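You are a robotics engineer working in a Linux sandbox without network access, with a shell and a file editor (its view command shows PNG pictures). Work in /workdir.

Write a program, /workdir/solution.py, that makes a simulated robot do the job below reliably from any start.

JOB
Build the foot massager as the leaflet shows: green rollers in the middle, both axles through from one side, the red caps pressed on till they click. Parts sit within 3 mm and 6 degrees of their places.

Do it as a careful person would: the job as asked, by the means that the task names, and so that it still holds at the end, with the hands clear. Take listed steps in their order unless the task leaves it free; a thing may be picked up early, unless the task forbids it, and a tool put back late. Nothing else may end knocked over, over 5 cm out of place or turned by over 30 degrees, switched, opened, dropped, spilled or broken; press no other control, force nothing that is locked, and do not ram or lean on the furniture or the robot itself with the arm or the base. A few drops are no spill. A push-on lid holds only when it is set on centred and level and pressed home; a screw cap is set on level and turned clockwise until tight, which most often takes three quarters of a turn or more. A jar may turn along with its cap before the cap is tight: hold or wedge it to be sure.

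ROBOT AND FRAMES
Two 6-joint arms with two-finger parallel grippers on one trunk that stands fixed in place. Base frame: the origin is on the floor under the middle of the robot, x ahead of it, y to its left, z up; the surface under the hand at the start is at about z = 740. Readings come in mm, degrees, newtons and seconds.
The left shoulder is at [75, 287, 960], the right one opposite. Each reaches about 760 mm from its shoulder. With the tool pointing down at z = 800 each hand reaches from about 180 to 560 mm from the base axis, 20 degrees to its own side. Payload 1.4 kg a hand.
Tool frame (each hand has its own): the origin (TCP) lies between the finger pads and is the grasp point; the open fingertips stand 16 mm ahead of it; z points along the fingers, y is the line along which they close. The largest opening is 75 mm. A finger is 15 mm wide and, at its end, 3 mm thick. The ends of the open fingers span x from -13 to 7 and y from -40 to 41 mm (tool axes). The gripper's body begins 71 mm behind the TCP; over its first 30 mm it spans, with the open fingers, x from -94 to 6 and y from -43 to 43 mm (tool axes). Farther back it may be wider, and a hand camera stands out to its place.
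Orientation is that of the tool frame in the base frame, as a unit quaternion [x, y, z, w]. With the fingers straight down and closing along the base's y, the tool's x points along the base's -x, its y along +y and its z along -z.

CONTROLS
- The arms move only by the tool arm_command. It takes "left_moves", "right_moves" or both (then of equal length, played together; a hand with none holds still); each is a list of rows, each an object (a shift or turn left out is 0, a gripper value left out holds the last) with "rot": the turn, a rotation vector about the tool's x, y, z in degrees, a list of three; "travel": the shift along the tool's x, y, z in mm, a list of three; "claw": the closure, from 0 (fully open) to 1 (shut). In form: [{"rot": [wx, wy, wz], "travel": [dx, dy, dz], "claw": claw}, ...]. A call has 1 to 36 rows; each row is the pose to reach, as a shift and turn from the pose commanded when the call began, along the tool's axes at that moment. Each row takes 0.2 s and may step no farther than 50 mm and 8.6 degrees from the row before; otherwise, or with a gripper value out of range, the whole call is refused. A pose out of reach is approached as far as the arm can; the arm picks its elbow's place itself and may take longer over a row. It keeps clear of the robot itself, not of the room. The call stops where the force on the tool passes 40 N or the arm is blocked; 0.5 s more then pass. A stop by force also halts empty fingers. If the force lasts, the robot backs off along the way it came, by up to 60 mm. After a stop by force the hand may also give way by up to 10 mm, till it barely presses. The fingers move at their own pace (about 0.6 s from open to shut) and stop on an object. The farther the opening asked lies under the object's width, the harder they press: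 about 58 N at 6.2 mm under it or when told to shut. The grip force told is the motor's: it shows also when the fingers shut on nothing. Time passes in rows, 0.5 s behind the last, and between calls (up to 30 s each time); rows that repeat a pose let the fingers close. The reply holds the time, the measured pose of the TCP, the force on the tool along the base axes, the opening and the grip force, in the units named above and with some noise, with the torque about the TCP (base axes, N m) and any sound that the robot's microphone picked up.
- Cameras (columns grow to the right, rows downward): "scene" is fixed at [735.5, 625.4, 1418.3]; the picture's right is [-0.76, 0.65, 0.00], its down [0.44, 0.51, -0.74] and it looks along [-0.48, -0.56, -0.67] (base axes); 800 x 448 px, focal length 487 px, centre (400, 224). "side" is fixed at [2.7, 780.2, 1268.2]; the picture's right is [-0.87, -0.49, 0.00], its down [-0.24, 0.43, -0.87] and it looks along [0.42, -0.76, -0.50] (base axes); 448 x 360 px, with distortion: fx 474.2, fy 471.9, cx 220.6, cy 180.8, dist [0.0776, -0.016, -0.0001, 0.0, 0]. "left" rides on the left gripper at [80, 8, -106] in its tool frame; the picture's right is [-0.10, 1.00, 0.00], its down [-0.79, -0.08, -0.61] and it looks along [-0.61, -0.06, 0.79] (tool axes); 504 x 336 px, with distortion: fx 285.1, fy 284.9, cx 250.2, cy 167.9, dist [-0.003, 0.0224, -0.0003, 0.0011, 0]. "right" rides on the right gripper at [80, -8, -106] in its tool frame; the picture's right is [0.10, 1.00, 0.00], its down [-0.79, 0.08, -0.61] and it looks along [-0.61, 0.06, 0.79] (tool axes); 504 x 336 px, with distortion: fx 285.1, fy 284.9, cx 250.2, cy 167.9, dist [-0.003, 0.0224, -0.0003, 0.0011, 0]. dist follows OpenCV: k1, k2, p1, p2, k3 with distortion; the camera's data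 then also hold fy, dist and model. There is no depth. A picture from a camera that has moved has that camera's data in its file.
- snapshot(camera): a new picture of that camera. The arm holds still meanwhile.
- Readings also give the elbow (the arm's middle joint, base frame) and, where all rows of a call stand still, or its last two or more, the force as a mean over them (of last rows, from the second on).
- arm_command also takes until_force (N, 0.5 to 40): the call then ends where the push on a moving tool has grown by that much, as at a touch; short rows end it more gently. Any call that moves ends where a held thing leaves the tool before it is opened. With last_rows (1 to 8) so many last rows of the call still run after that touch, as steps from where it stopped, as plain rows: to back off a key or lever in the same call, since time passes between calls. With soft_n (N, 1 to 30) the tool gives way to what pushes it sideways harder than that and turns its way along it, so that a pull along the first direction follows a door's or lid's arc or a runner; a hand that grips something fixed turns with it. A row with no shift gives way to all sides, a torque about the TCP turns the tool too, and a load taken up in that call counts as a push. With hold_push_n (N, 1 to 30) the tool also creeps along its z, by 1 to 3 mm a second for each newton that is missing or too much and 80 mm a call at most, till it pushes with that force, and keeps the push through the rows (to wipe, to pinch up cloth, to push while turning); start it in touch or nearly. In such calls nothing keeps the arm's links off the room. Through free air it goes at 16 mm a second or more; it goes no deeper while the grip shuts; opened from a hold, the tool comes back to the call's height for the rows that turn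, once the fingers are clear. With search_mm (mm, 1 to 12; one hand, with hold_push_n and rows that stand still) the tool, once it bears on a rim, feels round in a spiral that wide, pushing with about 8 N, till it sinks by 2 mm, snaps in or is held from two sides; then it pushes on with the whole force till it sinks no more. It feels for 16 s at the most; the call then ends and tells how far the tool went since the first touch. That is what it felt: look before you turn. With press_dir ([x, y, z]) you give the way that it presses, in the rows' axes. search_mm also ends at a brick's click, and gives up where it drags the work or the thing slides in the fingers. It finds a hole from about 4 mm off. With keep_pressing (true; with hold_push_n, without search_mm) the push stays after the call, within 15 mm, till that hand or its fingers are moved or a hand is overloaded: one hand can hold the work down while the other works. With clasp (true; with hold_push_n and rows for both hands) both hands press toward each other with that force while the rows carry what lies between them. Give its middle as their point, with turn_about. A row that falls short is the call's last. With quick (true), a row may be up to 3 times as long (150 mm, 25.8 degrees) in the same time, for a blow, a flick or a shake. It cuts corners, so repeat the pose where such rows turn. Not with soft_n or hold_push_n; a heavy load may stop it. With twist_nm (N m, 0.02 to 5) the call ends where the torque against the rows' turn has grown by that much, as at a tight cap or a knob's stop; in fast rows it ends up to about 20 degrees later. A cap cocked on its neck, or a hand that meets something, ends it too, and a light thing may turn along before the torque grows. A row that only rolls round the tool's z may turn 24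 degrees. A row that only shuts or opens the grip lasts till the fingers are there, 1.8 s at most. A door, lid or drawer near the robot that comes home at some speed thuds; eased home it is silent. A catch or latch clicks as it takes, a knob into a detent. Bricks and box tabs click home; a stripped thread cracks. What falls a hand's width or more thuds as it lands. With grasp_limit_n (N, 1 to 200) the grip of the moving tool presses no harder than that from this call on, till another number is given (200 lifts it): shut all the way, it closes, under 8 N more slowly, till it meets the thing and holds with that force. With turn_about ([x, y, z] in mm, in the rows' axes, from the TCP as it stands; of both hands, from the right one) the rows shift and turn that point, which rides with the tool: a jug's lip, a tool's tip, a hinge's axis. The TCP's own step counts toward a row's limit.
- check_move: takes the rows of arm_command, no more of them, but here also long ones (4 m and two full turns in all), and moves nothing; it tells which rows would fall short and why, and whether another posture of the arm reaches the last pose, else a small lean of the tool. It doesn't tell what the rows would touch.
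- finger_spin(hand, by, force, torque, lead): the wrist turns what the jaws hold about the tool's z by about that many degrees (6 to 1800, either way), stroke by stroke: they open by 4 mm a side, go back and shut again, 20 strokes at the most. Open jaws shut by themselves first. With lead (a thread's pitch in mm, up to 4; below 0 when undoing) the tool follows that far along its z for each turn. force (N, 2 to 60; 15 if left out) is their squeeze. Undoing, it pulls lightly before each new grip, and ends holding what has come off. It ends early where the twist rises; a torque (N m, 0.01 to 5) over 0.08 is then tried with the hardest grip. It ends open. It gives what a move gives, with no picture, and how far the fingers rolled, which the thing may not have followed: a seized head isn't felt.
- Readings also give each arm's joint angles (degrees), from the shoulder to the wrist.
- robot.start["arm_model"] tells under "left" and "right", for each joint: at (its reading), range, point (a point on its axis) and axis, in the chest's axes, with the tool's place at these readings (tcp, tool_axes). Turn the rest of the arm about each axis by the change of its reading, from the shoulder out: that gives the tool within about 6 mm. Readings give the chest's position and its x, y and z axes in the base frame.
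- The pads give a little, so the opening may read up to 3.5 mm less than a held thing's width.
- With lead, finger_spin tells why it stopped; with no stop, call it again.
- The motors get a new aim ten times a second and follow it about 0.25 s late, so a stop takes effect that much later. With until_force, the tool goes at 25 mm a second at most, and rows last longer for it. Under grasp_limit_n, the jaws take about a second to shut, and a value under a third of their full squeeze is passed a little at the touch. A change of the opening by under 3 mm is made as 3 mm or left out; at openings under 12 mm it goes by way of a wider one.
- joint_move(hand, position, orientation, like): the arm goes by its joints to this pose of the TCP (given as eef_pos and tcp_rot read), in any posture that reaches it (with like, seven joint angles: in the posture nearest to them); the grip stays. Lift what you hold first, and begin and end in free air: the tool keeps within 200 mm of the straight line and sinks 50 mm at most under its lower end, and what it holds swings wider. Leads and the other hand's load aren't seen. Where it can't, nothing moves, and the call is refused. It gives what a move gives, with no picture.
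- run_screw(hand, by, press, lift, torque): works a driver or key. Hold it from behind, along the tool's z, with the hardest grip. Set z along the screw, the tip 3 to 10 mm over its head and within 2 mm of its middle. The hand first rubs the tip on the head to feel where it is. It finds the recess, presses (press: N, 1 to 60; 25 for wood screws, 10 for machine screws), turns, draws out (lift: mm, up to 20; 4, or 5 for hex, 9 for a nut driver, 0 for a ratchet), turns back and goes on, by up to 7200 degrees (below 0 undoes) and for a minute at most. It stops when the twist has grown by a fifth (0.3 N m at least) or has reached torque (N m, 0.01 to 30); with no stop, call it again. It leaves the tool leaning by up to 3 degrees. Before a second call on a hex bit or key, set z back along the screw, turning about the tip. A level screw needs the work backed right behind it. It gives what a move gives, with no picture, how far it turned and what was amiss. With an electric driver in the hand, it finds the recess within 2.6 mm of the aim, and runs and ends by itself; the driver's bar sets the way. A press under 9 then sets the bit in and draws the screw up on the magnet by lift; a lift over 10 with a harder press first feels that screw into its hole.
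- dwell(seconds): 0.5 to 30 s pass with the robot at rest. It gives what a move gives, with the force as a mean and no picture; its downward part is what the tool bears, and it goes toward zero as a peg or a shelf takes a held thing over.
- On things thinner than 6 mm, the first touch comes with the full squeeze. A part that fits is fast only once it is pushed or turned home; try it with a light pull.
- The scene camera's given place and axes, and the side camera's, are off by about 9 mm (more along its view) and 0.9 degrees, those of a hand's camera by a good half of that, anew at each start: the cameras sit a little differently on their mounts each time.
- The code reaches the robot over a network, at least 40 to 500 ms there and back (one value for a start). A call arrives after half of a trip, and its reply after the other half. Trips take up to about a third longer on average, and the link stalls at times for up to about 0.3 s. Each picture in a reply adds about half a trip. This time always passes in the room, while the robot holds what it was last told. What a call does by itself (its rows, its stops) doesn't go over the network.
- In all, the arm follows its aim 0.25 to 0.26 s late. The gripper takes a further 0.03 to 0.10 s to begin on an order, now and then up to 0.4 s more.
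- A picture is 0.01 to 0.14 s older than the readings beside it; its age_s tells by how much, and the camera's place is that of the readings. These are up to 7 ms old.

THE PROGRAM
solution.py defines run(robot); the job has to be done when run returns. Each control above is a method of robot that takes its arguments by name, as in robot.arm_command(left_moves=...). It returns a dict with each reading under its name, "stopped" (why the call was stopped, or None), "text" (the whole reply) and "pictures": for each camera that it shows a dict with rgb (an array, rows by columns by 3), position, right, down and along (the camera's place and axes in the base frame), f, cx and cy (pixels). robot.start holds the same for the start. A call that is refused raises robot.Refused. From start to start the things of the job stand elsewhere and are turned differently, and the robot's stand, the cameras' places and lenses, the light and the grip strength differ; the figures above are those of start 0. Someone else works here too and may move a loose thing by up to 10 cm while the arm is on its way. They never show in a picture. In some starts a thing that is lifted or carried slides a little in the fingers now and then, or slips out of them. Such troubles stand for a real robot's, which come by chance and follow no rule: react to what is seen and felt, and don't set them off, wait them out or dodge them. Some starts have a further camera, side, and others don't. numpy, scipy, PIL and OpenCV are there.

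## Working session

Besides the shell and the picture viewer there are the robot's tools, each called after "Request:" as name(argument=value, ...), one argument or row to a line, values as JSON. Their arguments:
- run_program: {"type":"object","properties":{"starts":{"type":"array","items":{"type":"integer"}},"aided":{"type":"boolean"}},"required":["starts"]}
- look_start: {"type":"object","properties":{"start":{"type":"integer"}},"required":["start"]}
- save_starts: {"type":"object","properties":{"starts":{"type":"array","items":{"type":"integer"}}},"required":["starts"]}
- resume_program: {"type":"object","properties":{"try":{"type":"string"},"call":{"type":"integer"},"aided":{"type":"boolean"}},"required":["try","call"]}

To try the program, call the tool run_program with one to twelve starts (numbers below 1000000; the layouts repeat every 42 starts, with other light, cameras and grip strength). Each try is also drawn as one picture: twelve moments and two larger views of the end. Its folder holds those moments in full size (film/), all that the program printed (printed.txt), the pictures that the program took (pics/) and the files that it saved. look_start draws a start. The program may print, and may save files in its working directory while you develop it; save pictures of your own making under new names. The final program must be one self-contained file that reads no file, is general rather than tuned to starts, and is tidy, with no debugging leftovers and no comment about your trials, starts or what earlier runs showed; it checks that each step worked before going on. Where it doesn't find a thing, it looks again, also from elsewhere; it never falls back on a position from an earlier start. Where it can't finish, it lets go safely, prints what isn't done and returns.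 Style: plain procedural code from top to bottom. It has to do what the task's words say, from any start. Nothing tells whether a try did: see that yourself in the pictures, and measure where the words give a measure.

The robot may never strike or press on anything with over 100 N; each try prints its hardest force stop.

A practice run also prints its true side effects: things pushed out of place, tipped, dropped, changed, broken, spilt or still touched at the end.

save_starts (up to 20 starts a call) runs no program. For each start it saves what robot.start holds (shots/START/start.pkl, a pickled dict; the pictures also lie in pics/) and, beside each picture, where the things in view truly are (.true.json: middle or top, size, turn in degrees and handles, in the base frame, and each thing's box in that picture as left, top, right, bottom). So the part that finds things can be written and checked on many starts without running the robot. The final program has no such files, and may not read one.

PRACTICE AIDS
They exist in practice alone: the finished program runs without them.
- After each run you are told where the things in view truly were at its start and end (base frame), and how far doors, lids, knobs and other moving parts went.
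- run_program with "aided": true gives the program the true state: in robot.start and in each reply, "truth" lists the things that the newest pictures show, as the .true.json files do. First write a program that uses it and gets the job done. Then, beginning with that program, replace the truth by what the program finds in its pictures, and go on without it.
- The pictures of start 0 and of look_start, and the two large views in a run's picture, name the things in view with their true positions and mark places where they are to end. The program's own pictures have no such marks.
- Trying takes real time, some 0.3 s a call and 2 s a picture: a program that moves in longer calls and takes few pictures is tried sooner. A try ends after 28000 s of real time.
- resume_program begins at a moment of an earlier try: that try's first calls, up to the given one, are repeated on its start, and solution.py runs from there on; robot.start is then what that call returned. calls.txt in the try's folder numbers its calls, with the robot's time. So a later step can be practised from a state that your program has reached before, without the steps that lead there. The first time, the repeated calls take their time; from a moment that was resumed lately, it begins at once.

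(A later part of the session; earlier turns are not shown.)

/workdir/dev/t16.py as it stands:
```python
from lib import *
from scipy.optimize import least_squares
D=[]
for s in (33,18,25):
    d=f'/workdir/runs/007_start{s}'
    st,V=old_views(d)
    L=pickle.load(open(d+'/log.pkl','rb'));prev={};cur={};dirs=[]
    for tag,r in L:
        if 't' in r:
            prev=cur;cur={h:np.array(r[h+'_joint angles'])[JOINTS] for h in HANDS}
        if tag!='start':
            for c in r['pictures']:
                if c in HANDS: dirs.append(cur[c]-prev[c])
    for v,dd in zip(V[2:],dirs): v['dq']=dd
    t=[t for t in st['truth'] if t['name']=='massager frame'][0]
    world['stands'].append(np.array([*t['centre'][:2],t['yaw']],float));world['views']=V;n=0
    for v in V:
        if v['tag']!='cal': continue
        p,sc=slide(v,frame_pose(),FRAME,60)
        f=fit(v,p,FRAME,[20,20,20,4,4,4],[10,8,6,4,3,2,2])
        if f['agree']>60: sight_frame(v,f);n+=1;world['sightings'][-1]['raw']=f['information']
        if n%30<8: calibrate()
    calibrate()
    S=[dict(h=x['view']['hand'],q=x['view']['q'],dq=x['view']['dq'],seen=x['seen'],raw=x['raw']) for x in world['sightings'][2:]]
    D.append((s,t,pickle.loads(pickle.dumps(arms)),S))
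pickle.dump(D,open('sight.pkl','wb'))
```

```bash
cd /workdir && cat src/h_frame.py src/i_handling.py
```

```text
# ---------------------------------------------------------------- grips and the place of work

# The tool's pose on a level part. The axle is held with the camera on the side of its tip, and the
# cap high up, above the slats of its cradle.
HOLD = {"brown": shift(-5, 0, 5) @ downward(0, 20), "green": shift(-5, 0, 5) @ downward(0, 20),
        "cap": shift(-10, 0, 11.5) @ downward(0, 35), "axle": shift(-12, 0, 7) @ downward(180, -15)}
BACKING = shift(-21, 0, 6) @ downward(0, 35)     # on the head of a seated axle
WORKER = {"brown": "right", "green": "right", "cap": "right", "axle": "left"}
LEANS = (0, 8, -8, 16, -16, 24, -24, 32, -32)
AMPLE_ROOM = 9                                   # degrees from a joint's stop
ROWS = (1, -1)
ROLLERS = ("brown", "green")
PITCH = 40.7                                     # from one roller to the next
OUTER_SEAT = CHEEK_IN - ROLLER_LENGTH / 2        # of a roller that touches its cheek
AXLE_TRAVEL = SHAFT_LENGTH + 18
FOOTPRINT = np.array([(x, y, 0) for x in np.linspace(-76, 76, 9) for y in np.linspace(-70, 70, 9)])
CORRIDOR = np.array([(x, y, 0) for x in np.arange(-280, -76, 12) for y in np.linspace(-53, 53, 9)])
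ENDS = np.array([(x, y, 0) for x in (-100, -88, 88, 100) for y in np.linspace(-53, 53, 9)])
LONGEST_LEVER = 395                              # at which a shoulder can still press a cap on


def seat(kind, row, x=0.0):
    """A part's place in the frame, whose x is the way that the axles go in. x shifts the part along it."""
    if kind == "axle":
        return shift(x - CHEEK_OUT, row * ROW, BORE)
    if kind == "cap":
        return shift(x + CHEEK_OUT + CAP_LENGTH / 2, row * ROW, BORE + 0.5) @ turn(z=180)
    return shift(x, row * ROW, BORE - 1) @ turn(z=180)


def room_for(hand, tools, gap, bodies=()):
    """Degrees that the joints have to spare at these poses, or 0 if the hand would touch something."""
    room = 90.0
    for each in tools:
        q = joints_for(hand, each)
        if q is None:
            return 0.0
        room = min(room, joint_room(hand, q))
    points = np.vstack([apply(each, hand_points(gap)) for each in tools])
    return room if aloft(points, TABLE_Z) and clearance(points, bodies) > 0 else 0.0


def lean_merit(hand, places, hold, gap, bodies, lean):
    """How well the hand can hold a part at these places, rolled by lean about its axis, or 0 if not at all.

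    The hand has to get there from above the first of them.
    """
    above = shift(z=max(0, CLEAR_HEIGHT + 6 + ROLLER_RADIUS - places[0][2, 3])) @ places[0]
    above, *tools = (place @ turn(x=lean) @ hold for place in (above, *places))
    room = room_for(hand, tools, gap, bodies)
    if room > 3:
        room = min(room, 2 * room_for(hand, [raised(hand, above)], gap) - 4)
    return min(room, AMPLE_ROOM) + 0.3 * (40 - abs(lean)) if room > 3 else 0


def best_lean(hand, places, hold, gap=45, bodies=()):
    """The roll about a part's axis, as slight as leaves the joints some room, for holding it there, or None."""
    best, most = None, 0
    for lean in LEANS:
        if most >= AMPLE_ROOM + 0.3 * (40 - abs(lean)):
            break
        merit = lean_merit(hand, places, hold, gap, bodies, lean)
        if merit > most:
            best, most = lean, merit
    return best


def lean_at(hand, seats, hold, gap=45, bodies=()):
    """The lean for working at these places in the frame. A finger may graze the bodies if it has to."""
    places = [world["frame"] @ each for each in seats]
    for avoided in (bodies, ()):
        lean = best_lean(hand, places, hold, gap, avoided)
        if lean is not None:
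            return lean
    raise Mishap("the " + hand + " hand has no room at the frame")


def threaded():
    return len(seated(["axle"])) == len(ROWS)


def within_reach(frame, spare):
    """Whether the hands can fit every part with the frame standing there, with some lean to spare."""
    jobs = [("left", "axle", HOLD["axle"], -AXLE_TRAVEL - 10, 10, 32),
            ("right", "brown", HOLD["brown"], OUTER_SEAT, -OUTER_SEAT, 16),
            ("right", "cap", HOLD["cap"], 40, -10, 24), ("left", "axle", BACKING, -25, 10, 32)]
    for (hand, kind, hold, first, last, most), row in itertools.product(jobs[threaded():], ROWS):
        lean = best_lean(hand, [frame @ seat(kind, row, x) for x in (first, last)], hold)
        if lean is None or abs(lean) > most - spare:
            return False
    return True


def obstacles():
    """A map of the distance to the tray, the rack, the leaflet and the loose parts."""
    layer = np.minimum(world["stock"], world["leaflet"] - 10)
    for part in loose():
        shaft = [(apply(part["place"], (x, 0, 0)), 4) for x in range(0, 171, 8) if part["kind"] == "axle"]
        for point, radius in [(middle_of(part), 1.2 * RADIUS[part["kind"]] + part.get("berth", 0))] + shaft:
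            layer = np.minimum(layer, norm(GRID - point[:2], axis=2) - radius)
    return layer


def leverage(frames):
    """The longest lever that a push along an axle has about a shoulder, for each place of the frame."""
    return ROW + np.max([abs(((frames[:, :2, 3] - arms[hand]["points"][0, :2]) * frames[:, :2, 1]).sum(1))
                         for hand in HANDS], 0)


def work_cost(frames):
    """How unsuitable places of the frame are: far from the shoulders, askew, cramped, or far to draw it to."""
    layer = obstacles()
    rim = on_map(world["room"], apply_each(frames, 0.8 * FOOTPRINT)).min(1)
    room, ends = (on_map(layer, apply_each(frames, points), 99).min(1)
                  for points in (FOOTPRINT, ENDS if threaded() else CORRIDOR))
    cost = (wrap(np.arctan2(frames[:, 1, 0], frames[:, 0, 0]) / RAD + 95) / 20) ** 2
    cost += threaded() * (np.maximum(leverage(frames) - LONGEST_LEVER + 40, 0) / 20) ** 2
    cost += bool(seated()) * (norm(frames[:, :2, 3] - world["frame"][:2, 3], axis=1) / 80) ** 2
    for hand, xs in (("left", (-100, -100 if threaded() else -270)), ("right", (-20, 100))):
        grips = apply_each(frames, np.array([(x, row * ROW, 0) for x in xs for row in ROWS]))
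        cost += (np.maximum(norm(grips[..., :2] - arms[hand]["points"][0, :2], axis=2).max(1) - 380, 0) / 70) ** 2
    cost += sum((np.maximum(ample - have, 0) / 15) ** 2 for ample, have in ((50, rim), (35, room), (28, ends)))
    return np.where((rim > 5) & (room > 6) & (ends > 4), cost, np.inf)


def choose_work_place():
    frames = np.array([on_table(x, y, yaw) for x in range(280, 620, 10) for y in range(-120, 240, 10)
                       for yaw in range(-130, -69, 5)])
    cost = work_cost(frames)
    best = np.argsort(cost)[:min(300, np.isfinite(cost).sum())]
    for _, spare, i in sorted((cost[i] - spare / 2, spare, i) for i in best for spare in (8, 0)):
        if within_reach(frames[i], spare):
            say("work place", frames[i][:2, 3], yaw_of(frames[i]), cost[i], cost.min(), spare)  #D
            return frames[i]
    raise Mishap("there is no place to work within reach of both hands")


# ---------------------------------------------------------------- moving the frame

CHEEK_HOLDS = [shift(side * (CHEEK_IN + CHEEK_OUT) / 2, 0, 40) @ downward(heading, pitch)
               for side in (1, -1) for heading in (90, -90) for pitch in (0, 15, 30, -15)]
CHEEK_GAP = 44
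HALTS = ((1, 1), (1, 0.5), (0.5, 0.5), (1, 0), (0.5, 0))      # shares of the way and of the turn


def carry_plan(goal):
    """A hand, its hold on a cheek and the frame's places on the way to the goal, or to a halt before it.

    A frame with parts in it is taken by the top of the cheek, and drawn over the table.
    """
    start, room, loaded = world["frame"], obstacles(), bool(seated())
    spin = wrap(yaw_of(goal) - yaw_of(start), 360 if loaded else 180)
    spins = [spin] if loaded else [spin, spin - 180 * np.sign(spin)]
    holds = [shift(z=17 * loaded) @ hold for hold in CHEEK_HOLDS]
    for (shifted, turned), whole, delay in itertools.product(HALTS, spins, (1, 3)):
        places = [flat(*(start[:3, 3] + (goal - start)[:3, 3] * shifted * share),
                       yaw_of(start) + whole * turned * share ** delay) for share in np.linspace(0, 1, 9)]
        footprints = np.array([apply(place, FOOTPRINT) for place in places])
        least = min(12, on_map(world["leaflet"], footprints[0]).min() - 3)
        if on_map(world["leaflet"], footprints).min() < least or on_map(room, footprints[-1]).min() < 6:
            continue
        if on_map(world["room"], apply(places[-1], 0.8 * FOOTPRINT)).min() < 5:
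            continue
        lift = shift(z=0 if loaded else 14 if on_map(room, footprints[1:]).min() > 8 else 62)
        places = [start] + [lift @ place for place in places] + places[-1:]
        stops = [shift(z=45) @ start, *places, shift(z=45) @ places[-1]]
        options = [(room_for(hand, [place @ hold for place in stops], 45), hand, hold)
                   for hand in HANDS if not arms[hand]["held"] for hold in holds
                   if clearance(apply(start @ hold, hand_points(CHEEK_GAP)), things()[1:]) > 0]
        options = [(min(15, spare) - 25 * hold[2, 2], hand, hold) for spare, hand, hold in options if spare]
        if options:
            say("carry", shifted, turned, whole, delay, lift[2, 3], max(options, key=lambda option: option[0])[:2], max(options, key=lambda option: option[0])[2][:3, 2])  #D
            return *max(options, key=lambda option: option[0])[1:], places
    raise Mishap("neither hand can move the frame")


def touched_frame(place=None):
    """The frame may have moved: the next pictures tell afresh where it stands."""
    add_stand(world["frame"] if place is None else place)


def see_frame(hand, heading=None, x=0):
    """Look at the frame, from further sides if need be, and over the whole table at last."""
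    park(OTHER[hand])
    middle = apply(world["frame"], (x, 0, 25))
    heading = bearing(hand, middle) if heading is None else heading
    for swerve, tilt, distance in ((0, 25, 285), (40, 20, 380), (-40, 20, 380)):
        view = look(hand, middle, heading + swerve, tilt, distance, 23)
        if view and take_in_frame(view):
            return view
    if not find_frame(survey(hand) + survey(OTHER[hand])):
        raise Mishap("the frame is not to be seen")
    raise Mishap("the frame has moved far")


def haul(hand, q):
    """Reach these joint angles against the table's friction, and then let up."""
    arm = arms[hand]
    for _ in range(4):
        if gap_between(tool(hand), tool(hand, q))[0] > 4:
            command({hand: list(np.linspace(arm["aim"], arm["aim"] + 0.7 * (q - arm["q"]), 4)[1:])}, 1)
    command({hand: list(np.linspace(arm["aim"], arm["q"] + arm["droop"], 4)[1:])}, 1)


def carry_frame(goal):
    hand, hold, places = carry_plan(goal)
    see_frame(hand, yaw_of(places[0] @ hold @ turn(y=180)))
    if not close(places[0], world["frame"], 15, 8):
        return
    grasp = world["frame"] @ hold
    travel(hand, shift(z=45) @ grasp)
    set_gap(hand, CHEEK_GAP)
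    settle(hand, shift(z=45) @ grasp, 2)
    touched_frame()
    if creep(hand, grasp, 15) and shut(hand, CHEEK_OUT - CHEEK_IN):
        path = [arms[hand]["q"]]
        for place in places[1:-1]:
            path += line(hand, path[-1], place @ hold, 20)
        if not follow(hand, path[1:], touching=True):
            move(hand, pose(tool(hand)[:3, :3], np.r_[tool(hand)[:2, 3], grasp[2, 3]]), 4, touching=True)
        elif seated():
            haul(hand, path[-1])
        else:
            move(hand, shift(z=-1.5) @ places[-1] @ hold, 3, touching=True)
        say("carried", arms[hand]["gap"], to_step(inv(places[-1] @ hold) @ tool(hand)))  #D
        touched_frame(tool(hand) @ inv(hold))
    release(hand, CHEEK_GAP, (0, 0, 45))
    see_frame(hand)


def face_frame():
    """Call that way the frame's x which leads to the robot's right."""
    if world["frame"][1, 0] > 0 and not seated():
        touched_frame(world["frame"] @ turn(z=180))


def place_frame():
    """Bring the frame to where both hands can work on it."""
    goal = choose_work_place()
    for tolerance in (1.5, 3, 5, 8, 12, 20):
        face_frame()
        now, best = work_cost(np.array([world["frame"], goal]))
        say("frame at", world["stands"][-1], "cost", now, best)  #D
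        if close(world["frame"], goal, 6, 3) or now < best + tolerance and within_reach(world["frame"], 0):
            return
        carry_frame(goal)
    raise Mishap("the frame doesn't come to the place of work")


# ---------------------------------------------------------------- taking parts

OPENING = {"brown": 62, "green": 62, "cap": 40, "axle": 40}
HIGHEST_GRIP = {"brown": 9, "green": 9, "cap": 2.5, "axle": 3}     # above the usual one
ROLLER_GAP = 53     # the opening with which the fingers fit between the rows


def shut(hand, width):
    """Shut the fingers and tell whether they hold something of this width."""
    set_gap(hand, 0)
    say("shut", hand, arms[hand]["gap"])  #D
    return width - 3.5 < arms[hand]["gap"] < width + 5


def forget(part):
    world["parts"] = [other for other in world["parts"] if other is not part]


def search(kind, hand, near):
    """Look for loose parts round a point, then over the whole table."""
    park(OTHER[hand])
    target = (*near[:2], TABLE_Z + 20)
    views = [look(hand, target, bearing(hand, near) + swerve, 20, 360) for swerve in (-60, 0, 60)]
    register([view for view in views if view], kind)
    if sum(part["kind"] == kind for part in world["parts"]) < COUNT[kind]:
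        register(survey(hand) + survey(OTHER[hand]), kind)


def grasp_for(hand, part):
    """The part's pose, turned and rolled as the hand can best take it, or None.

    A roller may be taken from either end. A cap may be taken a little askew, and turns square in the fingers.
    """
    kind, best, most = part["kind"], None, 0
    for yaw, lean in itertools.product({"axle": (0,), "cap": (0, 6, -6, 12, -12)}.get(kind, (0, 180)), LEANS):
        place = part["place"] @ turn(z=yaw)
        merit = lean_merit(hand, [place], HOLD[kind], OPENING[kind], things(part), lean)
        merit *= 1 - abs(wrap(yaw, 180)) / 100 - 0.05 * (place[1, 0] < 0)
        if merit > most:
            best, most = place @ turn(x=lean), merit
    return best


def slipped(hand):
    return arms[hand]["gap"] < 2 * RADIUS[arms[hand]["held"]["kind"]] - 7


def check_hold(hand):
    if slipped(hand):
        raise Mishap("the " + arms[hand]["held"]["kind"] + " part has slipped out")


def held_place(hand):
    return tool(hand) @ arms[hand]["held"]["grip"]


def hand_bodies(hand):
    return [(tool(hand), fingers(arms[hand]["gap"])), (tool(hand), PALM)]


def sight_held(hand, views):
    """Measure how the held part lies in the fingers, in which it may have slid or swivelled. False if unseen."""
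    check_hold(hand)
    dump("held", views, hand=hand)  #D
    held = arms[hand]["held"]
    blockers = things() + hand_bodies(hand)
    fits = []
    spread = [0.3, 1, 4, 0.01, 1, 0.5] if views[0]["hand"] == hand else [3, 1.5, 3, 0.01, 3, 1.2]
    for droop in (0, 4, -4, 8, -8, 12, -12, 17, -17, 22, 28, 34):
        guess = tool(hand) @ turn(y=droop * np.sign(held["grip"][1, 1])) @ held["grip"]
        fits.append(fit_part(views, guess, held["kind"], spread, blockers, ([12, 8, 5], [4, 3, 2])))
        found = fits[-1]  #D
        say("held seen", droop, len(views), found["agree"], found["share"], found["sure"], to_step(inv(held_place(hand)) @ found["place"]))  #D
        if fits[-1]["sure"] == len(views) and fits[-1]["share"] > 0.72:
            break
    found = max(fits, key=lambda each: each["agree"] * each["share"] * (1.25 if each is fits[0] else 1))
    for i, view in enumerate(views): show(view, [(found["place"], held["shape"])], f"held{i}", gripper_of(view) + blockers)  #D
    if found["sure"]:
        held["grip"] = inv(tool(hand)) @ found["place"]
    return found["sure"] > 0


def sight_from_other(hand, target, distance, viewpoints):
    """Measure with the other hand's camera how the part in this hand lies to the frame."""
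    for swerve, steepness in ((0, 1), (0, 0.4), (25, 0.7), (-25, 0.7)):
        views = [look(OTHER[hand], apply(world["frame"], target), yaw_of(world["frame"]) + heading + swerve,
                      tilt * steepness, distance, 30) for heading, tilt in viewpoints]
        views = [view for view in views if view and take_in_frame(view)]
        if views and sight_held(hand, views):
            return
    raise Mishap("the " + arms[hand]["held"]["kind"] + " part is not to be seen in the hand")


def draw_back(hand):
    """Draw a held axle out of the frame, or a cap off its axle, and raise the hand."""
    held = arms[hand]["held"]
    if held and held["kind"] in ("axle", "cap"):
        length = SHAFT_LENGTH if held["kind"] == "axle" else CAP_LENGTH / 2
        line_up = inv(world["frame"]) @ held_place(hand)
        x, y, z = apply(line_up, (length, 0, 0))
        depth = 12 + CHEEK_OUT + x if held["kind"] == "axle" else 28 + CHEEK_OUT - x
        if depth > 0 and abs(x) < 110 and abs(abs(y) - ROW) < 9 and abs(z - BORE) < 9 and abs(line_up[0, 0]) > 0.95:
            creep(hand, held_place(hand) @ shift(x=-depth) @ inv(held["grip"]), 12, 9)
    follow(hand, way_up(hand), touching=True)


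def free_spots(near):
    """Points on the bare table, away from all things and from the axles' way, the nearest first."""
    taken = apply(world["frame"], np.vstack([FOOTPRINT, CORRIDOR]))[:, :2]
    room = np.minimum(np.minimum(obstacles(), world["room"]), cKDTree(taken).query(GRID)[0])
    return peaks(np.minimum(room, 60) - norm(GRID - near[:2], axis=2) / 15 + 30 * (room > 25), 25, 45)


def corners_of(kind):
    return np.vstack([corners for corners, _ in SHAPES[kind]["solids"]])


def can_lay(hand, kind, place, put, room):
    """Whether a hand at the pose put can lay a part at this place, given a map of the free table."""
    points = apply(place, np.linspace(corners_of(kind).min(0), corners_of(kind).max(0), 20) * [1, 0, 0])
    return (on_map(room, points).min() > 8 and clearance(points, things()) > 8
            and room_for(hand, [put, shift(z=60) @ put], OPENING[kind], things()) > 5)


def takes_of(part):
    """Ways to take a part, the plainest first: the hand's pose, the part's once gripped, and the pitch to lay it with.

    A part that stands on end is tipped most of the way, and falls the rest. One that is taken askew
    turns square to the fingers.
    """
    place, over = part["place"], shift(*middle_of(part)) @ shift(z=8)
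    if abs(place[2, 0]) > 0.7:
        return [(over @ downward(heading, 35), place, -35) for heading in range(0, 360, 30)]
    askews, quarters = ((0,), (0, 180)) if part["kind"] == "axle" else ((0, 15, -15, 30, -30), (0, 180, 90, -90))
    return [(over @ downward(yaw_of(place) + askew + quarter, pitch), over @ turn(z=askew) @ inv(over) @ place, pitch)
            for askew, pitch, quarter in itertools.product(askews, (0, 25, 40, 48), quarters)]


def usable(kind, laid):
    """Whether a part that is laid down so will lie about along the axles' way, and within its hand's reach."""
    facing = -laid[1, 0] if kind == "axle" else laid[1, 0]
    if kind in ROLLERS or abs(laid[2, 0]) > 0.2:
        facing = abs(facing)
    if kind != "axle":
        laid = flat(*laid[:2, 3], TABLE_Z + RADIUS[kind], yaw_of(laid) % 180)
    return facing > 0.88 and best_lean(WORKER[kind], [level(laid)], HOLD[kind]) is not None


def relay_plan(part):
    """A hand and its poses for taking a part that cannot be used as it lies, and for laying it down well.

    If that cannot be done at once, the part is only brought to where both hands reach it. None if
    neither hand can take it.
    """
    kind, room = part["kind"], np.minimum(obstacles(), world["room"])
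    spots = free_spots((380, SIDE[WORKER[kind]] * 100))
    takes = [(hand, take, place, pitch) for hand in (WORKER[kind], OTHER[WORKER[kind]]) if not arms[hand]["held"]
             for take, place, pitch in takes_of(part)
             if room_for(hand, [take, shift(z=60) @ take], OPENING[kind], things(part)) > 4]
    for well, (hand, take, place, pitch) in itertools.product((True, False), takes[:8]):
        for spot, heading in itertools.product(spots, range(0, 360, 15)):
            put = shift(*spot, TABLE_Z) @ downward(heading, pitch)
            laid = put @ inv(take) @ place
            rest = shift(z=TABLE_Z + 1.5 - apply(laid, corners_of(kind))[:, 2].min())
            if (not well or usable(kind, rest @ laid)) and can_lay(hand, kind, rest @ laid, rest @ put, room):
                return hand, take, rest @ put
    return None


def lower_onto_table(hand, put):
    travel(hand, shift(z=20) @ put)
    creep(hand, put, 7, 3)
    release(hand, OPENING[arms[hand]["held"]["kind"]], (0, 0, 50))


def put_down(hand):
    """Lay what a hand holds on a free part of the table."""
    kind, grip = arms[hand]["held"]["kind"], arms[hand]["held"]["grip"]
    room = np.minimum(obstacles(), world["room"])
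    for spot, yaw in itertools.product(free_spots(tool(hand)[:3, 3]), (-90, 90, -45, 45, 0, 180, -135, 135)):
        place = flat(*spot, TABLE_Z + RADIUS[kind] + 2, yaw)
        if can_lay(hand, kind, place, place @ inv(grip), room):
            lower_onto_table(hand, place @ inv(grip))
            return
    raise Mishap("there is no place to lay the " + kind + " part down")


def relay(part):
    """Lay a part afresh, or else move the frame, which may hem it in."""
    kind, plan = part["kind"], relay_plan(part)
    if plan is None:
        part["berth"] = 45
        place_frame()
        search(kind, WORKER[kind], middle_of(part))
        raise Mishap("neither hand could take the " + kind + " part")
    hand, take, put = plan
    say("relay", kind, hand, take[:3, 3], take[:3, 2], put[:3, 3], put[:3, 2])  #D
    park(OTHER[hand])
    travel(hand, shift(z=60) @ take)
    set_gap(hand, OPENING[kind])
    settle(hand, shift(z=60) @ take, 2)
    if creep(hand, take, 12) and shut(hand, 2 * RADIUS[kind]):
        forget(part)
        arms[hand]["held"] = dict(kind=kind, shape=SHAPES[kind], grip=inv(take) @ part["place"], put=put)
        lower_onto_table(hand, put)
    else:
        release(hand, OPENING[kind], (0, 0, 50))
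    search(kind, WORKER[kind], tool(hand)[:3, 3])


def pick_up(hand, kind, place):
    """Grip the part at this pose and lift it a little. Tells whether it has come along.

    The lower finger of a leaning hand may pinch a slat of the part's cradle, so such a hand grips higher up.
    """
    move(hand, place @ shift(z=24) @ HOLD[kind])
    settle(hand, place @ shift(z=24) @ HOLD[kind], 1.5)
    for more in (0, 0.17):
        grasp = place @ shift(z=min(HIGHEST_GRIP[kind], RADIUS[kind] * (abs(place[2, 1]) + more))) @ HOLD[kind]
        if creep(hand, grasp, 9):
            settle(hand, grasp, 1.0 if kind == "cap" else 1.5, tries=5)
        gripped = shut(hand, 2 * RADIUS[kind])
        grip = pose(inv(HOLD[kind])[:3, :3], apply(inv(tool(hand)), place[:3, 3]) * [1, 0, 1])
        say("grasped", np.arcsin(place[2, 1]) / RAD, to_step(inv(place) @ tool(hand) @ inv(HOLD[kind])))  #D
        if gripped and creep(hand, shift(z=10) @ grasp, 11, 6):
            arms[hand]["held"] = dict(kind=kind, shape=SHAPES[kind], grip=grip)
            return True
        set_gap(hand, OPENING[kind])
        if not gripped:
            break
    return False


def in_the_way(part):
    """Whether a loose part lies in the frame, or so high up that a passing hand might meet it."""
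    x, y, z = apply(inv(world["frame"]), part["place"][:3, 3])
    return abs(x) < CHEEK_OUT and abs(y) < 70 or z > 55


def fetch(kind):
    """Take a loose part of this kind, after a close look from two sides."""
    hand = WORKER[kind]
    park(OTHER[hand])
    if arms[hand]["held"]:
        return
    if not loose([kind]):
        search(kind, hand, world["frame"][:3, 3])
    parts = sorted(loose([kind]), key=lambda part: norm(middle_of(part) - world["frame"][:3, 3]))
    parts = list(filter(in_the_way, parts)) or parts
    part, place = next(((part, place) for part in parts for place in [grasp_for(hand, part)] if place is not None),
                       (None, None))
    if not parts:
        raise Mishap("no " + kind + " part is to be seen")
    if part is None:
        relay(parts[0])
        raise Mishap("the " + kind + " part had to be laid afresh")
    middle = middle_of(part)
    set_gap(hand, OPENING[kind])
    across = min((yaw_of(place) + 90, yaw_of(place) - 90), key=lambda yaw: abs(wrap(yaw - bearing(hand, middle))))
    views = [look(hand, middle, across, 30, 210)]
    travel(hand, place @ shift(z=60) @ HOLD[kind])
    views = [view for view in views + [snap(hand)] if view]
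    dump("look", views, index=[each is part for each in world["parts"]].index(True))  #D
    lying, found = part["place"], refit(views, part)
    say("close look", kind, found["agree"], found["share"], found["sure"], to_step(inv(lying) @ found["place"]))  #D
    for i, view in enumerate(views): show(view, [(found["place"], SHAPES[kind])], f"look{i}")  #D
    if found["sure"] < len(views):
        search(kind, hand, middle)
        raise Mishap("the " + kind + " part isn't where it was")
    part["place"] = found["place"]
    if not aligned(found["place"], lying):
        raise Mishap("the " + kind + " part lies otherwise than it seemed")
    if kind == "cap" and hollow(views[-1], found["place"] @ turn(z=180) @ shift(x=CAP_LENGTH / 2)):
        part["place"] = found["place"] @ turn(z=180)
        raise Mishap("the cap lies the other way round")
    place = found["place"] @ inv(lying) @ place
    if not pick_up(hand, kind, place):
        move(hand, place @ shift(z=60) @ HOLD[kind], touching=True)
        search(kind, hand, middle)
        raise Mishap("the " + kind + " part hasn't come up with the fingers")
    forget(part)
    draw_back(hand)
    check_hold(hand)


def release(hand, gap, way):
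    """Open the fingers to a gap and draw the hand off by this shift."""
    set_gap(hand, gap)
    arms[hand]["held"] = None
    move(hand, shift(*way) @ tool(hand), 8, touching=True)
    arms[hand]["claw"] = 0.0
```

```bash
cd /workdir && cat src/e_motion.py
```

```text
# ---------------------------------------------------------------- moving

FRICTION = np.array([0.43, 0.7, 0.5, 0.35, 0.38, 0.38])     # degrees by which a joint trails its command
STIFFNESS = np.array([1.3, 1.25, 1.25, 0.3, 0.3, 0.3])      # N m for each further degree
CLEAR_HEIGHT = TABLE_Z + 72                                 # above everything but the leaflet
ARM_MARGIN = 25
SLAB_FRONT, SLAB_TOP = 172, 875                             # of the slab that carries the arms


def command(aims, hold=0):
    """Play commanded joint angles, given per hand in lists of one length. False if cut short."""
    tracks = {hand: [arms[hand]["command"]] for hand in aims}
    for angles in zip(*aims.values()):
        legs = {hand: (tracks[hand][-1], forward(hand, q)) for hand, q in zip(aims, angles)}
        count = int(max(max(np.divide(gap_between(*leg), (45, 7))) for leg in legs.values())) + 1
        for hand, leg in legs.items():
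            tracks[hand] += [between(*leg, (i + 1) / count) for i in range(count)]
    tracks = {hand: track[1:] + track[-1:] * hold for hand, track in tracks.items()}
    while any(tracks.values()):
        steps = {hand: [to_step(inv(arms[hand]["command"]) @ goal) for goal in track[:36]]
                 for hand, track in tracks.items()}
        count = min(len(list(itertools.takewhile(lambda step: norm(step[3:]) < 120, each))) for each in steps.values())
        moves = {hand + "_moves": [dict(travel=step[:3].tolist(), rot=step[3:].tolist(), claw=arms[hand]["claw"])
                                   for step in each[:count]] for hand, each in steps.items()}
        reply = note(world["robot"].arm_command(**moves))
        halted = reply["stopped"] or "out of reach" in reply["text"]
        if halted: say("HALT", reply["stopped"], [l for l in reply["text"].split("\n") if "reach" in l])  #D
        for hand in aims:
            arm = arms[hand]
            arm["aim"] = arm["q"] + arm["droop"] if halted else aims[hand][-1]
            arm["command"] = forward(hand, arm["aim"]) if halted else tracks[hand][count - 1]
            tracks[hand] = tracks[hand][count:]
        if halted:
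            return False
    return True


def led(hand, path):
    """Commands for a path of joint angles, each joint led by its friction."""
    arm = arms[hand]
    aims, way, passed = [], np.zeros(6), arm["q"].copy()
    for q in path:
        moving = abs(q - passed) > 0.08
        way[moving] = np.sign(q - passed)[moving]
        passed[moving] = q[moving]
        aims.append(q + arm["droop"] + FRICTION * way)
    return aims


def follow(hand, path, touching=False):
    """Go along a path of joint angles, and learn from a free move how far each joint droops."""
    arm = arms[hand]
    before = arm["q"]
    done = command({hand: led(hand, path)}, hold=1)
    if done and not touching:
        short = path[-1] - arm["q"]
        arm["droop"] += 0.3 * np.clip(short, -1.5, 1.5) * (abs(arm["q"] - before) > 1)
    return done


def eased(count):
    share = np.arange(1, count + 1) / count
    return share * share * (3 - 2 * share)


def line(hand, q, goal, pace):
    """Joint angles along a straight line from q to a pose, about pace mm apart."""
    start = tool(hand, q)
    path = []
    for share in eased(int(max(np.divide(gap_between(start, goal), (pace, 4.5)))) + 2):
        q = joints_for(hand, between(start, goal, share), q)
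        if q is None:
            raise Mishap("a place is out of reach")
        path.append(q)
    return path


def move(hand, goal, pace=10, touching=False):
    return follow(hand, line(hand, arms[hand]["q"], goal, pace), touching)


def focus(points=((0, 0, 0),), loose=(0, 0, 0)):
    """Weights that turn a step of the tool into errors in mm: of these points, but little along `loose`."""
    slack = (np.eye(3) - 0.75 * np.outer(loose, loose)) / np.sqrt(len(points))
    rows = [slack @ np.hstack([np.eye(3), -cross_matrix(point) * RAD]) for point in points]
    return np.vstack(rows + [0.4 * np.eye(6)[3:]])


def miss(hand, goal, weights=focus()):
    return norm(weights @ to_step(inv(tool(hand)) @ goal))


def nudged(hand, goal, weights=focus()):
    """The command for a pose close by.

    A joint that goes on keeps the lead that it has needed so far. The elbow moves in jerks, so the
    other joints make small corrections without it.
    """
    arm = arms[hand]
    step = line(hand, arm["q"], goal, 50)[-1] - arm["q"]
    if abs(step[2]) < 0.5:
        now, axes, points = chain(hand, arm["q"] + arm["zero"])
        effect = weights @ np.kron(np.eye(2), now[:3, :3].T) @ jacobian(axes, points, now[:3, 3])
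        step = np.insert(np.linalg.lstsq(np.delete(effect, 2, 1), effect @ step, rcond=None)[0], 2, 0)
    way = np.sign(step) * (abs(step) > 0.04)
    lead = arm["aim"] - arm["droop"] - arm["q"]
    lead = np.where(way == 0, np.clip(lead, -0.3 * FRICTION, 0.3 * FRICTION),
                    way * np.clip(way * lead, 0.7 * FRICTION, 1.3 * FRICTION + 0.1))
    return arm["q"] + step + arm["droop"] + lead


def nudge(hand, goal, weights=focus()):
    return command({hand: [nudged(hand, goal, weights)]}, hold=1)


def settle(hand, goal, tolerance=1.0, weights=focus(), tries=8):
    """Correct what friction has left of a move, and tell whether the hand has come near enough."""
    errors = [miss(hand, goal, weights)]  #D
    for _ in range(tries):
        if miss(hand, goal, weights) < tolerance or not nudge(hand, goal, weights):
            break
        errors += [miss(hand, goal, weights)]  #D
    say("   settle", hand, np.array(errors))  #D
    return miss(hand, goal, weights) < tolerance


def creep(hand, goal, step=8, lag=4, weights=focus()):
    """Go straight to a pose in short, corrected steps. False if something holds the hand up by lag mm."""
    start = tool(hand)
    count = int(gap_between(start, goal)[0] / step) + 1
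    for i in range(count):
        place = between(start, goal, (i + 1) / count)
        if not nudge(hand, place, weights) or not settle(hand, place, lag, weights, 2):
            say("creep held up", i, count, tool(hand)[:3, 3] - place[:3, 3])  #D
            return False
    return True


def set_gap(hand, gap):
    arm = arms[hand]
    arm["claw"] = float(1 - gap / 75)
    note(world["robot"].arm_command(**{hand + "_moves": [dict(claw=arm["claw"])]}))


def swept(hand, gap=75):
    """Points on the hand and on what it holds, in the tool's frame."""
    held = arms[hand]["held"]
    if held is None:
        return hand_points(gap)
    return np.vstack([hand_points(gap)] + [apply(held["grip"], corners[::3]) for corners, _ in held["shape"]["solids"]])


def in_the_open(points):
    """Whether these points keep off the robot's slab and shoulders, and off the leaflet."""
    slab = (points[:, 0] < SLAB_FRONT) & (points[:, 2] < SLAB_TOP)
    shoulders = [norm(points - arms[hand]["points"][0] - (0, 0, 40), axis=1) < 72 for hand in HANDS]
    return not (slab.any() or np.any(shoulders)) and clear_of_leaflet(points)


def aloft(points, height=CLEAR_HEIGHT):
    return points[:, 2].min() >= height and in_the_open(points)


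def apart(hand, q, other=None):
    """The distance between the arms with this one at the joint angles q."""
    clouds = []
    for each, angles in ((hand, q), (OTHER[hand], arms[OTHER[hand]]["q"] if other is None else other)):
        now, _, joints = chain(each, angles + arms[each]["zero"], arms[each]["base"])
        bones = np.linspace(joints[2:5], [joints[3], joints[4], apply(now, (0, 0, -100))], 6).reshape(-1, 3)
        points = apply(now, swept(each))
        clouds.append(np.vstack([np.insert(bones, 3, 35, axis=1), np.insert(points, 3, 0, axis=1)]))
    first, second = clouds[0][:, None], clouds[1]
    return (norm(first[..., :3] - second[:, :3], axis=2) - first[..., 3] - second[:, 3]).min()


def raised(hand, place):
    """The pose above this one at which the hand is clear of the things on the table."""
    return shift(z=max(0.0, CLEAR_HEIGHT + 6 - apply(place, swept(hand))[:, 2].min())) @ place


def way_up(hand):
    """Joint angles that lift the hand clear, and toward its shoulder if it cannot go straight up."""
    up = raised(hand, tool(hand))
    inward = turn(z=bearing(hand, up[:3, 3]))[:3, 0]
    for back in (0, 15, 40):
        with contextlib.suppress(Mishap):
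            return line(hand, arms[hand]["q"], shift(*-back * inward) @ up, 12)
    raise Mishap("the " + hand + " hand cannot rise")


def swing(hand, start, end):
    """Joint angles from start to end, the shoulder drawn back on the way as far as needed, or None."""
    points = swept(hand)
    shares = eased(int(max(abs(end - start).max() / 5, gap_between(tool(hand, start), tool(hand, end))[0] / 30)) + 2)
    floor = min(CLEAR_HEIGHT, *(apply(tool(hand, q), points)[:, 2].min() for q in (start, end))) - 6
    margin = min(ARM_MARGIN, apart(hand, start) - 5)
    for back in range(0, 41, 5):
        path = [start + (end - start) * share - np.eye(6)[1] * back * np.sin(np.pi * share) for share in shares]
        if all(aloft(apply(tool(hand, q), points), floor) and apart(hand, q) > margin for q in path[1:-1]):
            return path
    return None


def route(hand, goal):
    """Joint angles that lead up, across and down to a pose, or None."""
    path, over = [arms[hand]["q"]], raised(hand, goal)
    if gap_between(raised(hand, tool(hand)), tool(hand))[0] > 8:
        path += way_up(hand)
    end = joints_for(hand, over)
    across = swing(hand, path[-1], end) if end is not None and apart(hand, end) > ARM_MARGIN else None
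    if across is None:
        return None
    return path[1:] + across + (line(hand, end, goal, 12) if over[2, 3] > goal[2, 3] else [])


def travel(hand, goal):
    path = route(hand, goal)
    if path is None:
        raise Mishap("there is no free way for the " + hand + " hand")
    arms[hand]["parked"] = False
    if not follow(hand, path):
        raise Mishap("the " + hand + " hand was stopped on its way")


def park(hand):
    """Take a hand out of the other's way, turned as what it holds allows."""
    if arms[hand]["parked"]:
        return
    for x, y, z, heading in ((270, 330, 920, 0), (320, 400, 940, 90), (300, 380, 980, 45), (270, 330, 1000, 0)):
        place = shift(x, SIDE[hand] * y, z) @ downward(SIDE[hand] * heading)
        if in_the_open(apply(place, swept(hand))) and route(hand, place):
            break
    travel(hand, place)
    arms[hand]["parked"] = True


def bearing(hand, point):
    """The direction from a hand's shoulder to a point."""
    way = np.asarray(point)[:2] - arms[hand]["points"][0, :2]
    return np.arctan2(way[1], way[0]) / RAD


DETOURS = sorted(itertools.product((0, 20, -20, 45, -45), (0, 12, -12, 24, -24, 36), (0, 15, -15, 30, -30),
                                   (1, 0.85, 1.17)),
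                 key=lambda d: np.square([d[0] / 15, d[1] / 12, d[2] / 12, (1 - d[3]) * 10]).sum())


def look(hand, target, heading, tilt, distance, off_axis=25, spare=()):
    """A picture of a point, seen at tilt from above toward heading or as nearly so as the arm can.

    The point is seen off_axis degrees from the fingers' direction; under 35 they cannot hide it.
    spare lists joint angles of the other arm for which room is to be left. A step that is tried
    again looks from a little elsewhere.
    """
    heading += (0, 12, -12, 24, -24)[world["failures"] % 5]
    ray = np.array([-np.sin(off_axis * RAD), 0, np.cos(off_axis * RAD)])
    points = swept(hand)
    for swerve, tip, lean, scale in DETOURS:
        place = (shift(*target) @ downward(heading + swerve, tilt + tip - off_axis, lean)
                 @ shift(*-(mount(hand)[:3, 3] + ray * distance * scale)))
        in_front = (place @ mount(hand))[0, 3] > SLAB_FRONT - 25
        path = route(hand, place) if in_front and aloft(apply(place, points)) else None
        if path and all(apart(hand, path[-1], q) > ARM_MARGIN + 8 for q in (None, *spare)):
            say("   look", hand, swerve, tip, lean, scale)  #D
            travel(hand, place)
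            return snap(hand)
    return None
```

```bash
cd /workdir && cat runs/043_start94/printed.txt | head -40; ls runs/043_start94 runs/045_start94; sed -n 228,330p runs/043_start94/calls.txt | cut -c1-160
```

```text
Mishap: the axle has caught on its way
Mishap: there is no free way for the left hand
Mishap: there is no free way for the left hand
Mishap: there is no free way for the left hand
Mishap: there is no free way for the left hand
Mishap: there is no free way for the left hand
Mishap: there is no free way for the left hand
Mishap: there is no free way for the left hand
Mishap: there is no free way for the left hand
Mishap: there is no free way for the left hand
Mishap: there is no free way for the left hand
Mishap: there is no free way for the left hand
Mishap: there is no free way for the left hand
Mishap: there is no free way for the left hand
Not done: the first row of rollers and its axle, the second row and its axle, squaring the frame, the first cap, the second cap, spacing the rollers
runs/043_start94:
calls.txt
film
film.png
pics
printed.txt
solution.py

runs/045_start94:
calls.txt
film
film.png
pics
printed.txt
snaps.pkl
solution.py
228 376.1 s arm_command
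229 377.1 s arm_command
230 378.7 s arm_command
231 378.8 s snapshot
232 381.7 s arm_command
233 381.7 s snapshot
234 384.2 s arm_command
235 384.2 s snapshot
236 385.3 s arm_command
237 386.3 s arm_command
238 387.2 s arm_command
239 388.2 s arm_command
240 389.2 s arm_command
241 390.2 s arm_command
242 391.1 s arm_command
243 392.1 s arm_command
244 393.2 s arm_command
245 394.2 s arm_command
246 395.2 s arm_command
247 396.1 s arm_command
248 397.1 s arm_command
249 398.1 s arm_command
250 398.1 s snapshot
251 399.2 s arm_command
252 400.2 s arm_command
253 401.1 s arm_command
254 402.1 s arm_command
255 403.1 s arm_command
256 404.1 s arm_command
257 405.0 s arm_command
258 406.0 s arm_command
259 407.0 s arm_command
260 407.9 s arm_command
261 408.0 s snapshot
262 409.1 s arm_command
263 410.2 s arm_command
264 411.2 s arm_command
265 412.2 s arm_command
266 413.2 s arm_command
267 414.1 s arm_command
268 415.1 s arm_command
269 416.1 s arm_command
270 417.1 s arm_command
271 418.0 s arm_command
272 419.0 s arm_command
273 420.0 s arm_command
274 420.9 s arm_command
275 421.0 s snapshot
276 422.1 s arm_command
277 423.0 s arm_command
278 424.0 s arm_command
279 425.0 s arm_command
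280 426.0 s arm_command
281 426.9 s arm_command
282 427.9 s arm_command
283 428.9 s arm_command
284 429.9 s arm_command
285 430.8 s arm_command
286 431.8 s arm_command
287 432.8 s arm_command
288 433.8 s arm_command
289 434.7 s arm_command
290 435.7 s arm_command
291 435.8 s snapshot
292 436.9 s arm_command
293 437.9 s arm_command
294 438.8 s arm_command
295 439.8 s arm_command
296 440.8 s arm_command
297 441.8 s arm_command
298 442.7 s arm_command
299 443.7 s arm_command
300 444.7 s arm_command
301 445.7 s arm_command
302 446.6 s arm_command
303 447.6 s arm_command
304 448.6 s arm_command
305 449.6 s arm_command
306 449.6 s snapshot
307 450.7 s arm_command
308 451.6 s arm_command
309 452.6 s arm_command
310 453.6 s arm_command
311 454.6 s arm_command
312 455.5 s arm_command
313 456.5 s arm_command
314 457.5 s arm_command
315 458.5 s arm_command
316 459.4 s arm_command
317 460.4 s arm_command
318 461.4 s arm_command
319 462.4 s arm_command
320 463.3 s arm_command
321 464.3 s arm_command
322 465.3 s arm_command
323 465.4 s snapshot
324 466.4 s arm_command
325 467.4 s arm_command
326 468.3 s arm_command
327 469.3 s arm_command
328 470.3 s arm_command
329 471.3 s arm_command
330 472.2 s arm_command
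```

```bash
cd /workdir && python3 /tmp/t16.py 42; python3 /tmp/t16.py 44; cat /tmp/t16.py; cat lg ls1 build.py
```

```text
042_start26 | |
042_start38 | |
042_start39 | |
042_start40 | |
042_start41 | |
042_start42 -18(0,0)F-5 -18(0,-2)ok | |
042_start43 | -157(0,0)F-10 -157(0,-2)ok |
042_start44 -18(0,0)F-7 -18(0,-2)ok | |
042_start45 |
042_start49 | |
042_start56 | |
042_start60 | |
044_start136 | |
044_start90 | |
044_start92 | |
044_start94 | |
import glob,re,collections,sys
for f in sorted(glob.glob('/workdir/runs/0%s*/log.txt'%(sys.argv[1] if len(sys.argv)>1 else '[34][890]'))):
    out=[];cur=None
    for l in open(f):
        m=re.search(r'axle in (-?\d+) \((-?\d+), (-?\d+)\) (\w+) (\S+) \[\s*(\S+)',l)
        if m:
            x,y,z,done,p,dx=m.groups()
            ok=done=='True' and float(p)<3 or x=='2'
            if (y,z)!=('0','0') or not ok: out.append(f"{x}({y},{z}){'ok' if ok else 'F%.0f'%float(dx)}")
            if x=='2': out.append('|')
        if 'MISHAP the axle' in l: out.append('MISHAP')
    print(f.split('/')[3],' '.join(out))
#!/bin/bash
# lg [prefix] : print the log of a run without the trivial lines
if [ -n "$1" ]; then d=$(ls -d /workdir/runs/$1*/ | head -1); else d=$(ls -d /workdir/runs/*/ | tail -1); fi
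echo $d; cut -c1-190 $d/log.txt | grep -v -e 'settle [a-z]* \[[0-9.]*\]$' -e CHECKPOINT -e '~~~' -e '   identify'
#!/bin/bash
# ls1 prefix : short summary of runs
for d in /workdir/runs/$1*/; do echo "== $d"; grep -A1 -e MISHAP $d/log.txt | grep -v '^--' | cut -c1-${2:-170}; grep -e TEXT -e HALT -e STRAY -e 'NOT DONE' -e BUILT -e Error -e real -e 'carry ' $d/log.txt | cut -c1-170; grep TRUTH $d/log.txt | tail -1 | cut -c1-400; done
"""build.py final | dev [extra.py]"""
import sys,glob,re
src=''.join(open(f).read() for f in sorted(glob.glob('/workdir/src/*.py')))
if sys.argv[1]=='final':
    src=''.join(l for l in src.splitlines(True) if not l.rstrip().endswith('#D')).rstrip()+'\n'
else:
    src+=open('/workdir/dev/devkit.py').read()
    opt=dict(a.split('=') for a in sys.argv[2:])
    src+=f"RESUME={opt.get('resume') and glob.glob('/workdir/runs/'+opt['resume'].replace(':','*/state_')+'.pkl')[0]!r}\nSTOP={opt.get('stop')!r}\n"
    if opt.get('resume'):
        import pickle;f=glob.glob('/workdir/runs/'+opt['resume'].replace(':','*/state_')+'.pkl')[0];print(f,'call',pickle.load(open(f,'rb'))[2]['n'])
    src+=open('/workdir/dev/'+opt.get('main','main.py')).read()
compile(src,'solution.py','exec')
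open('/workdir/solution.py','w').write(src)
print(len(src.splitlines()),'lines')
```

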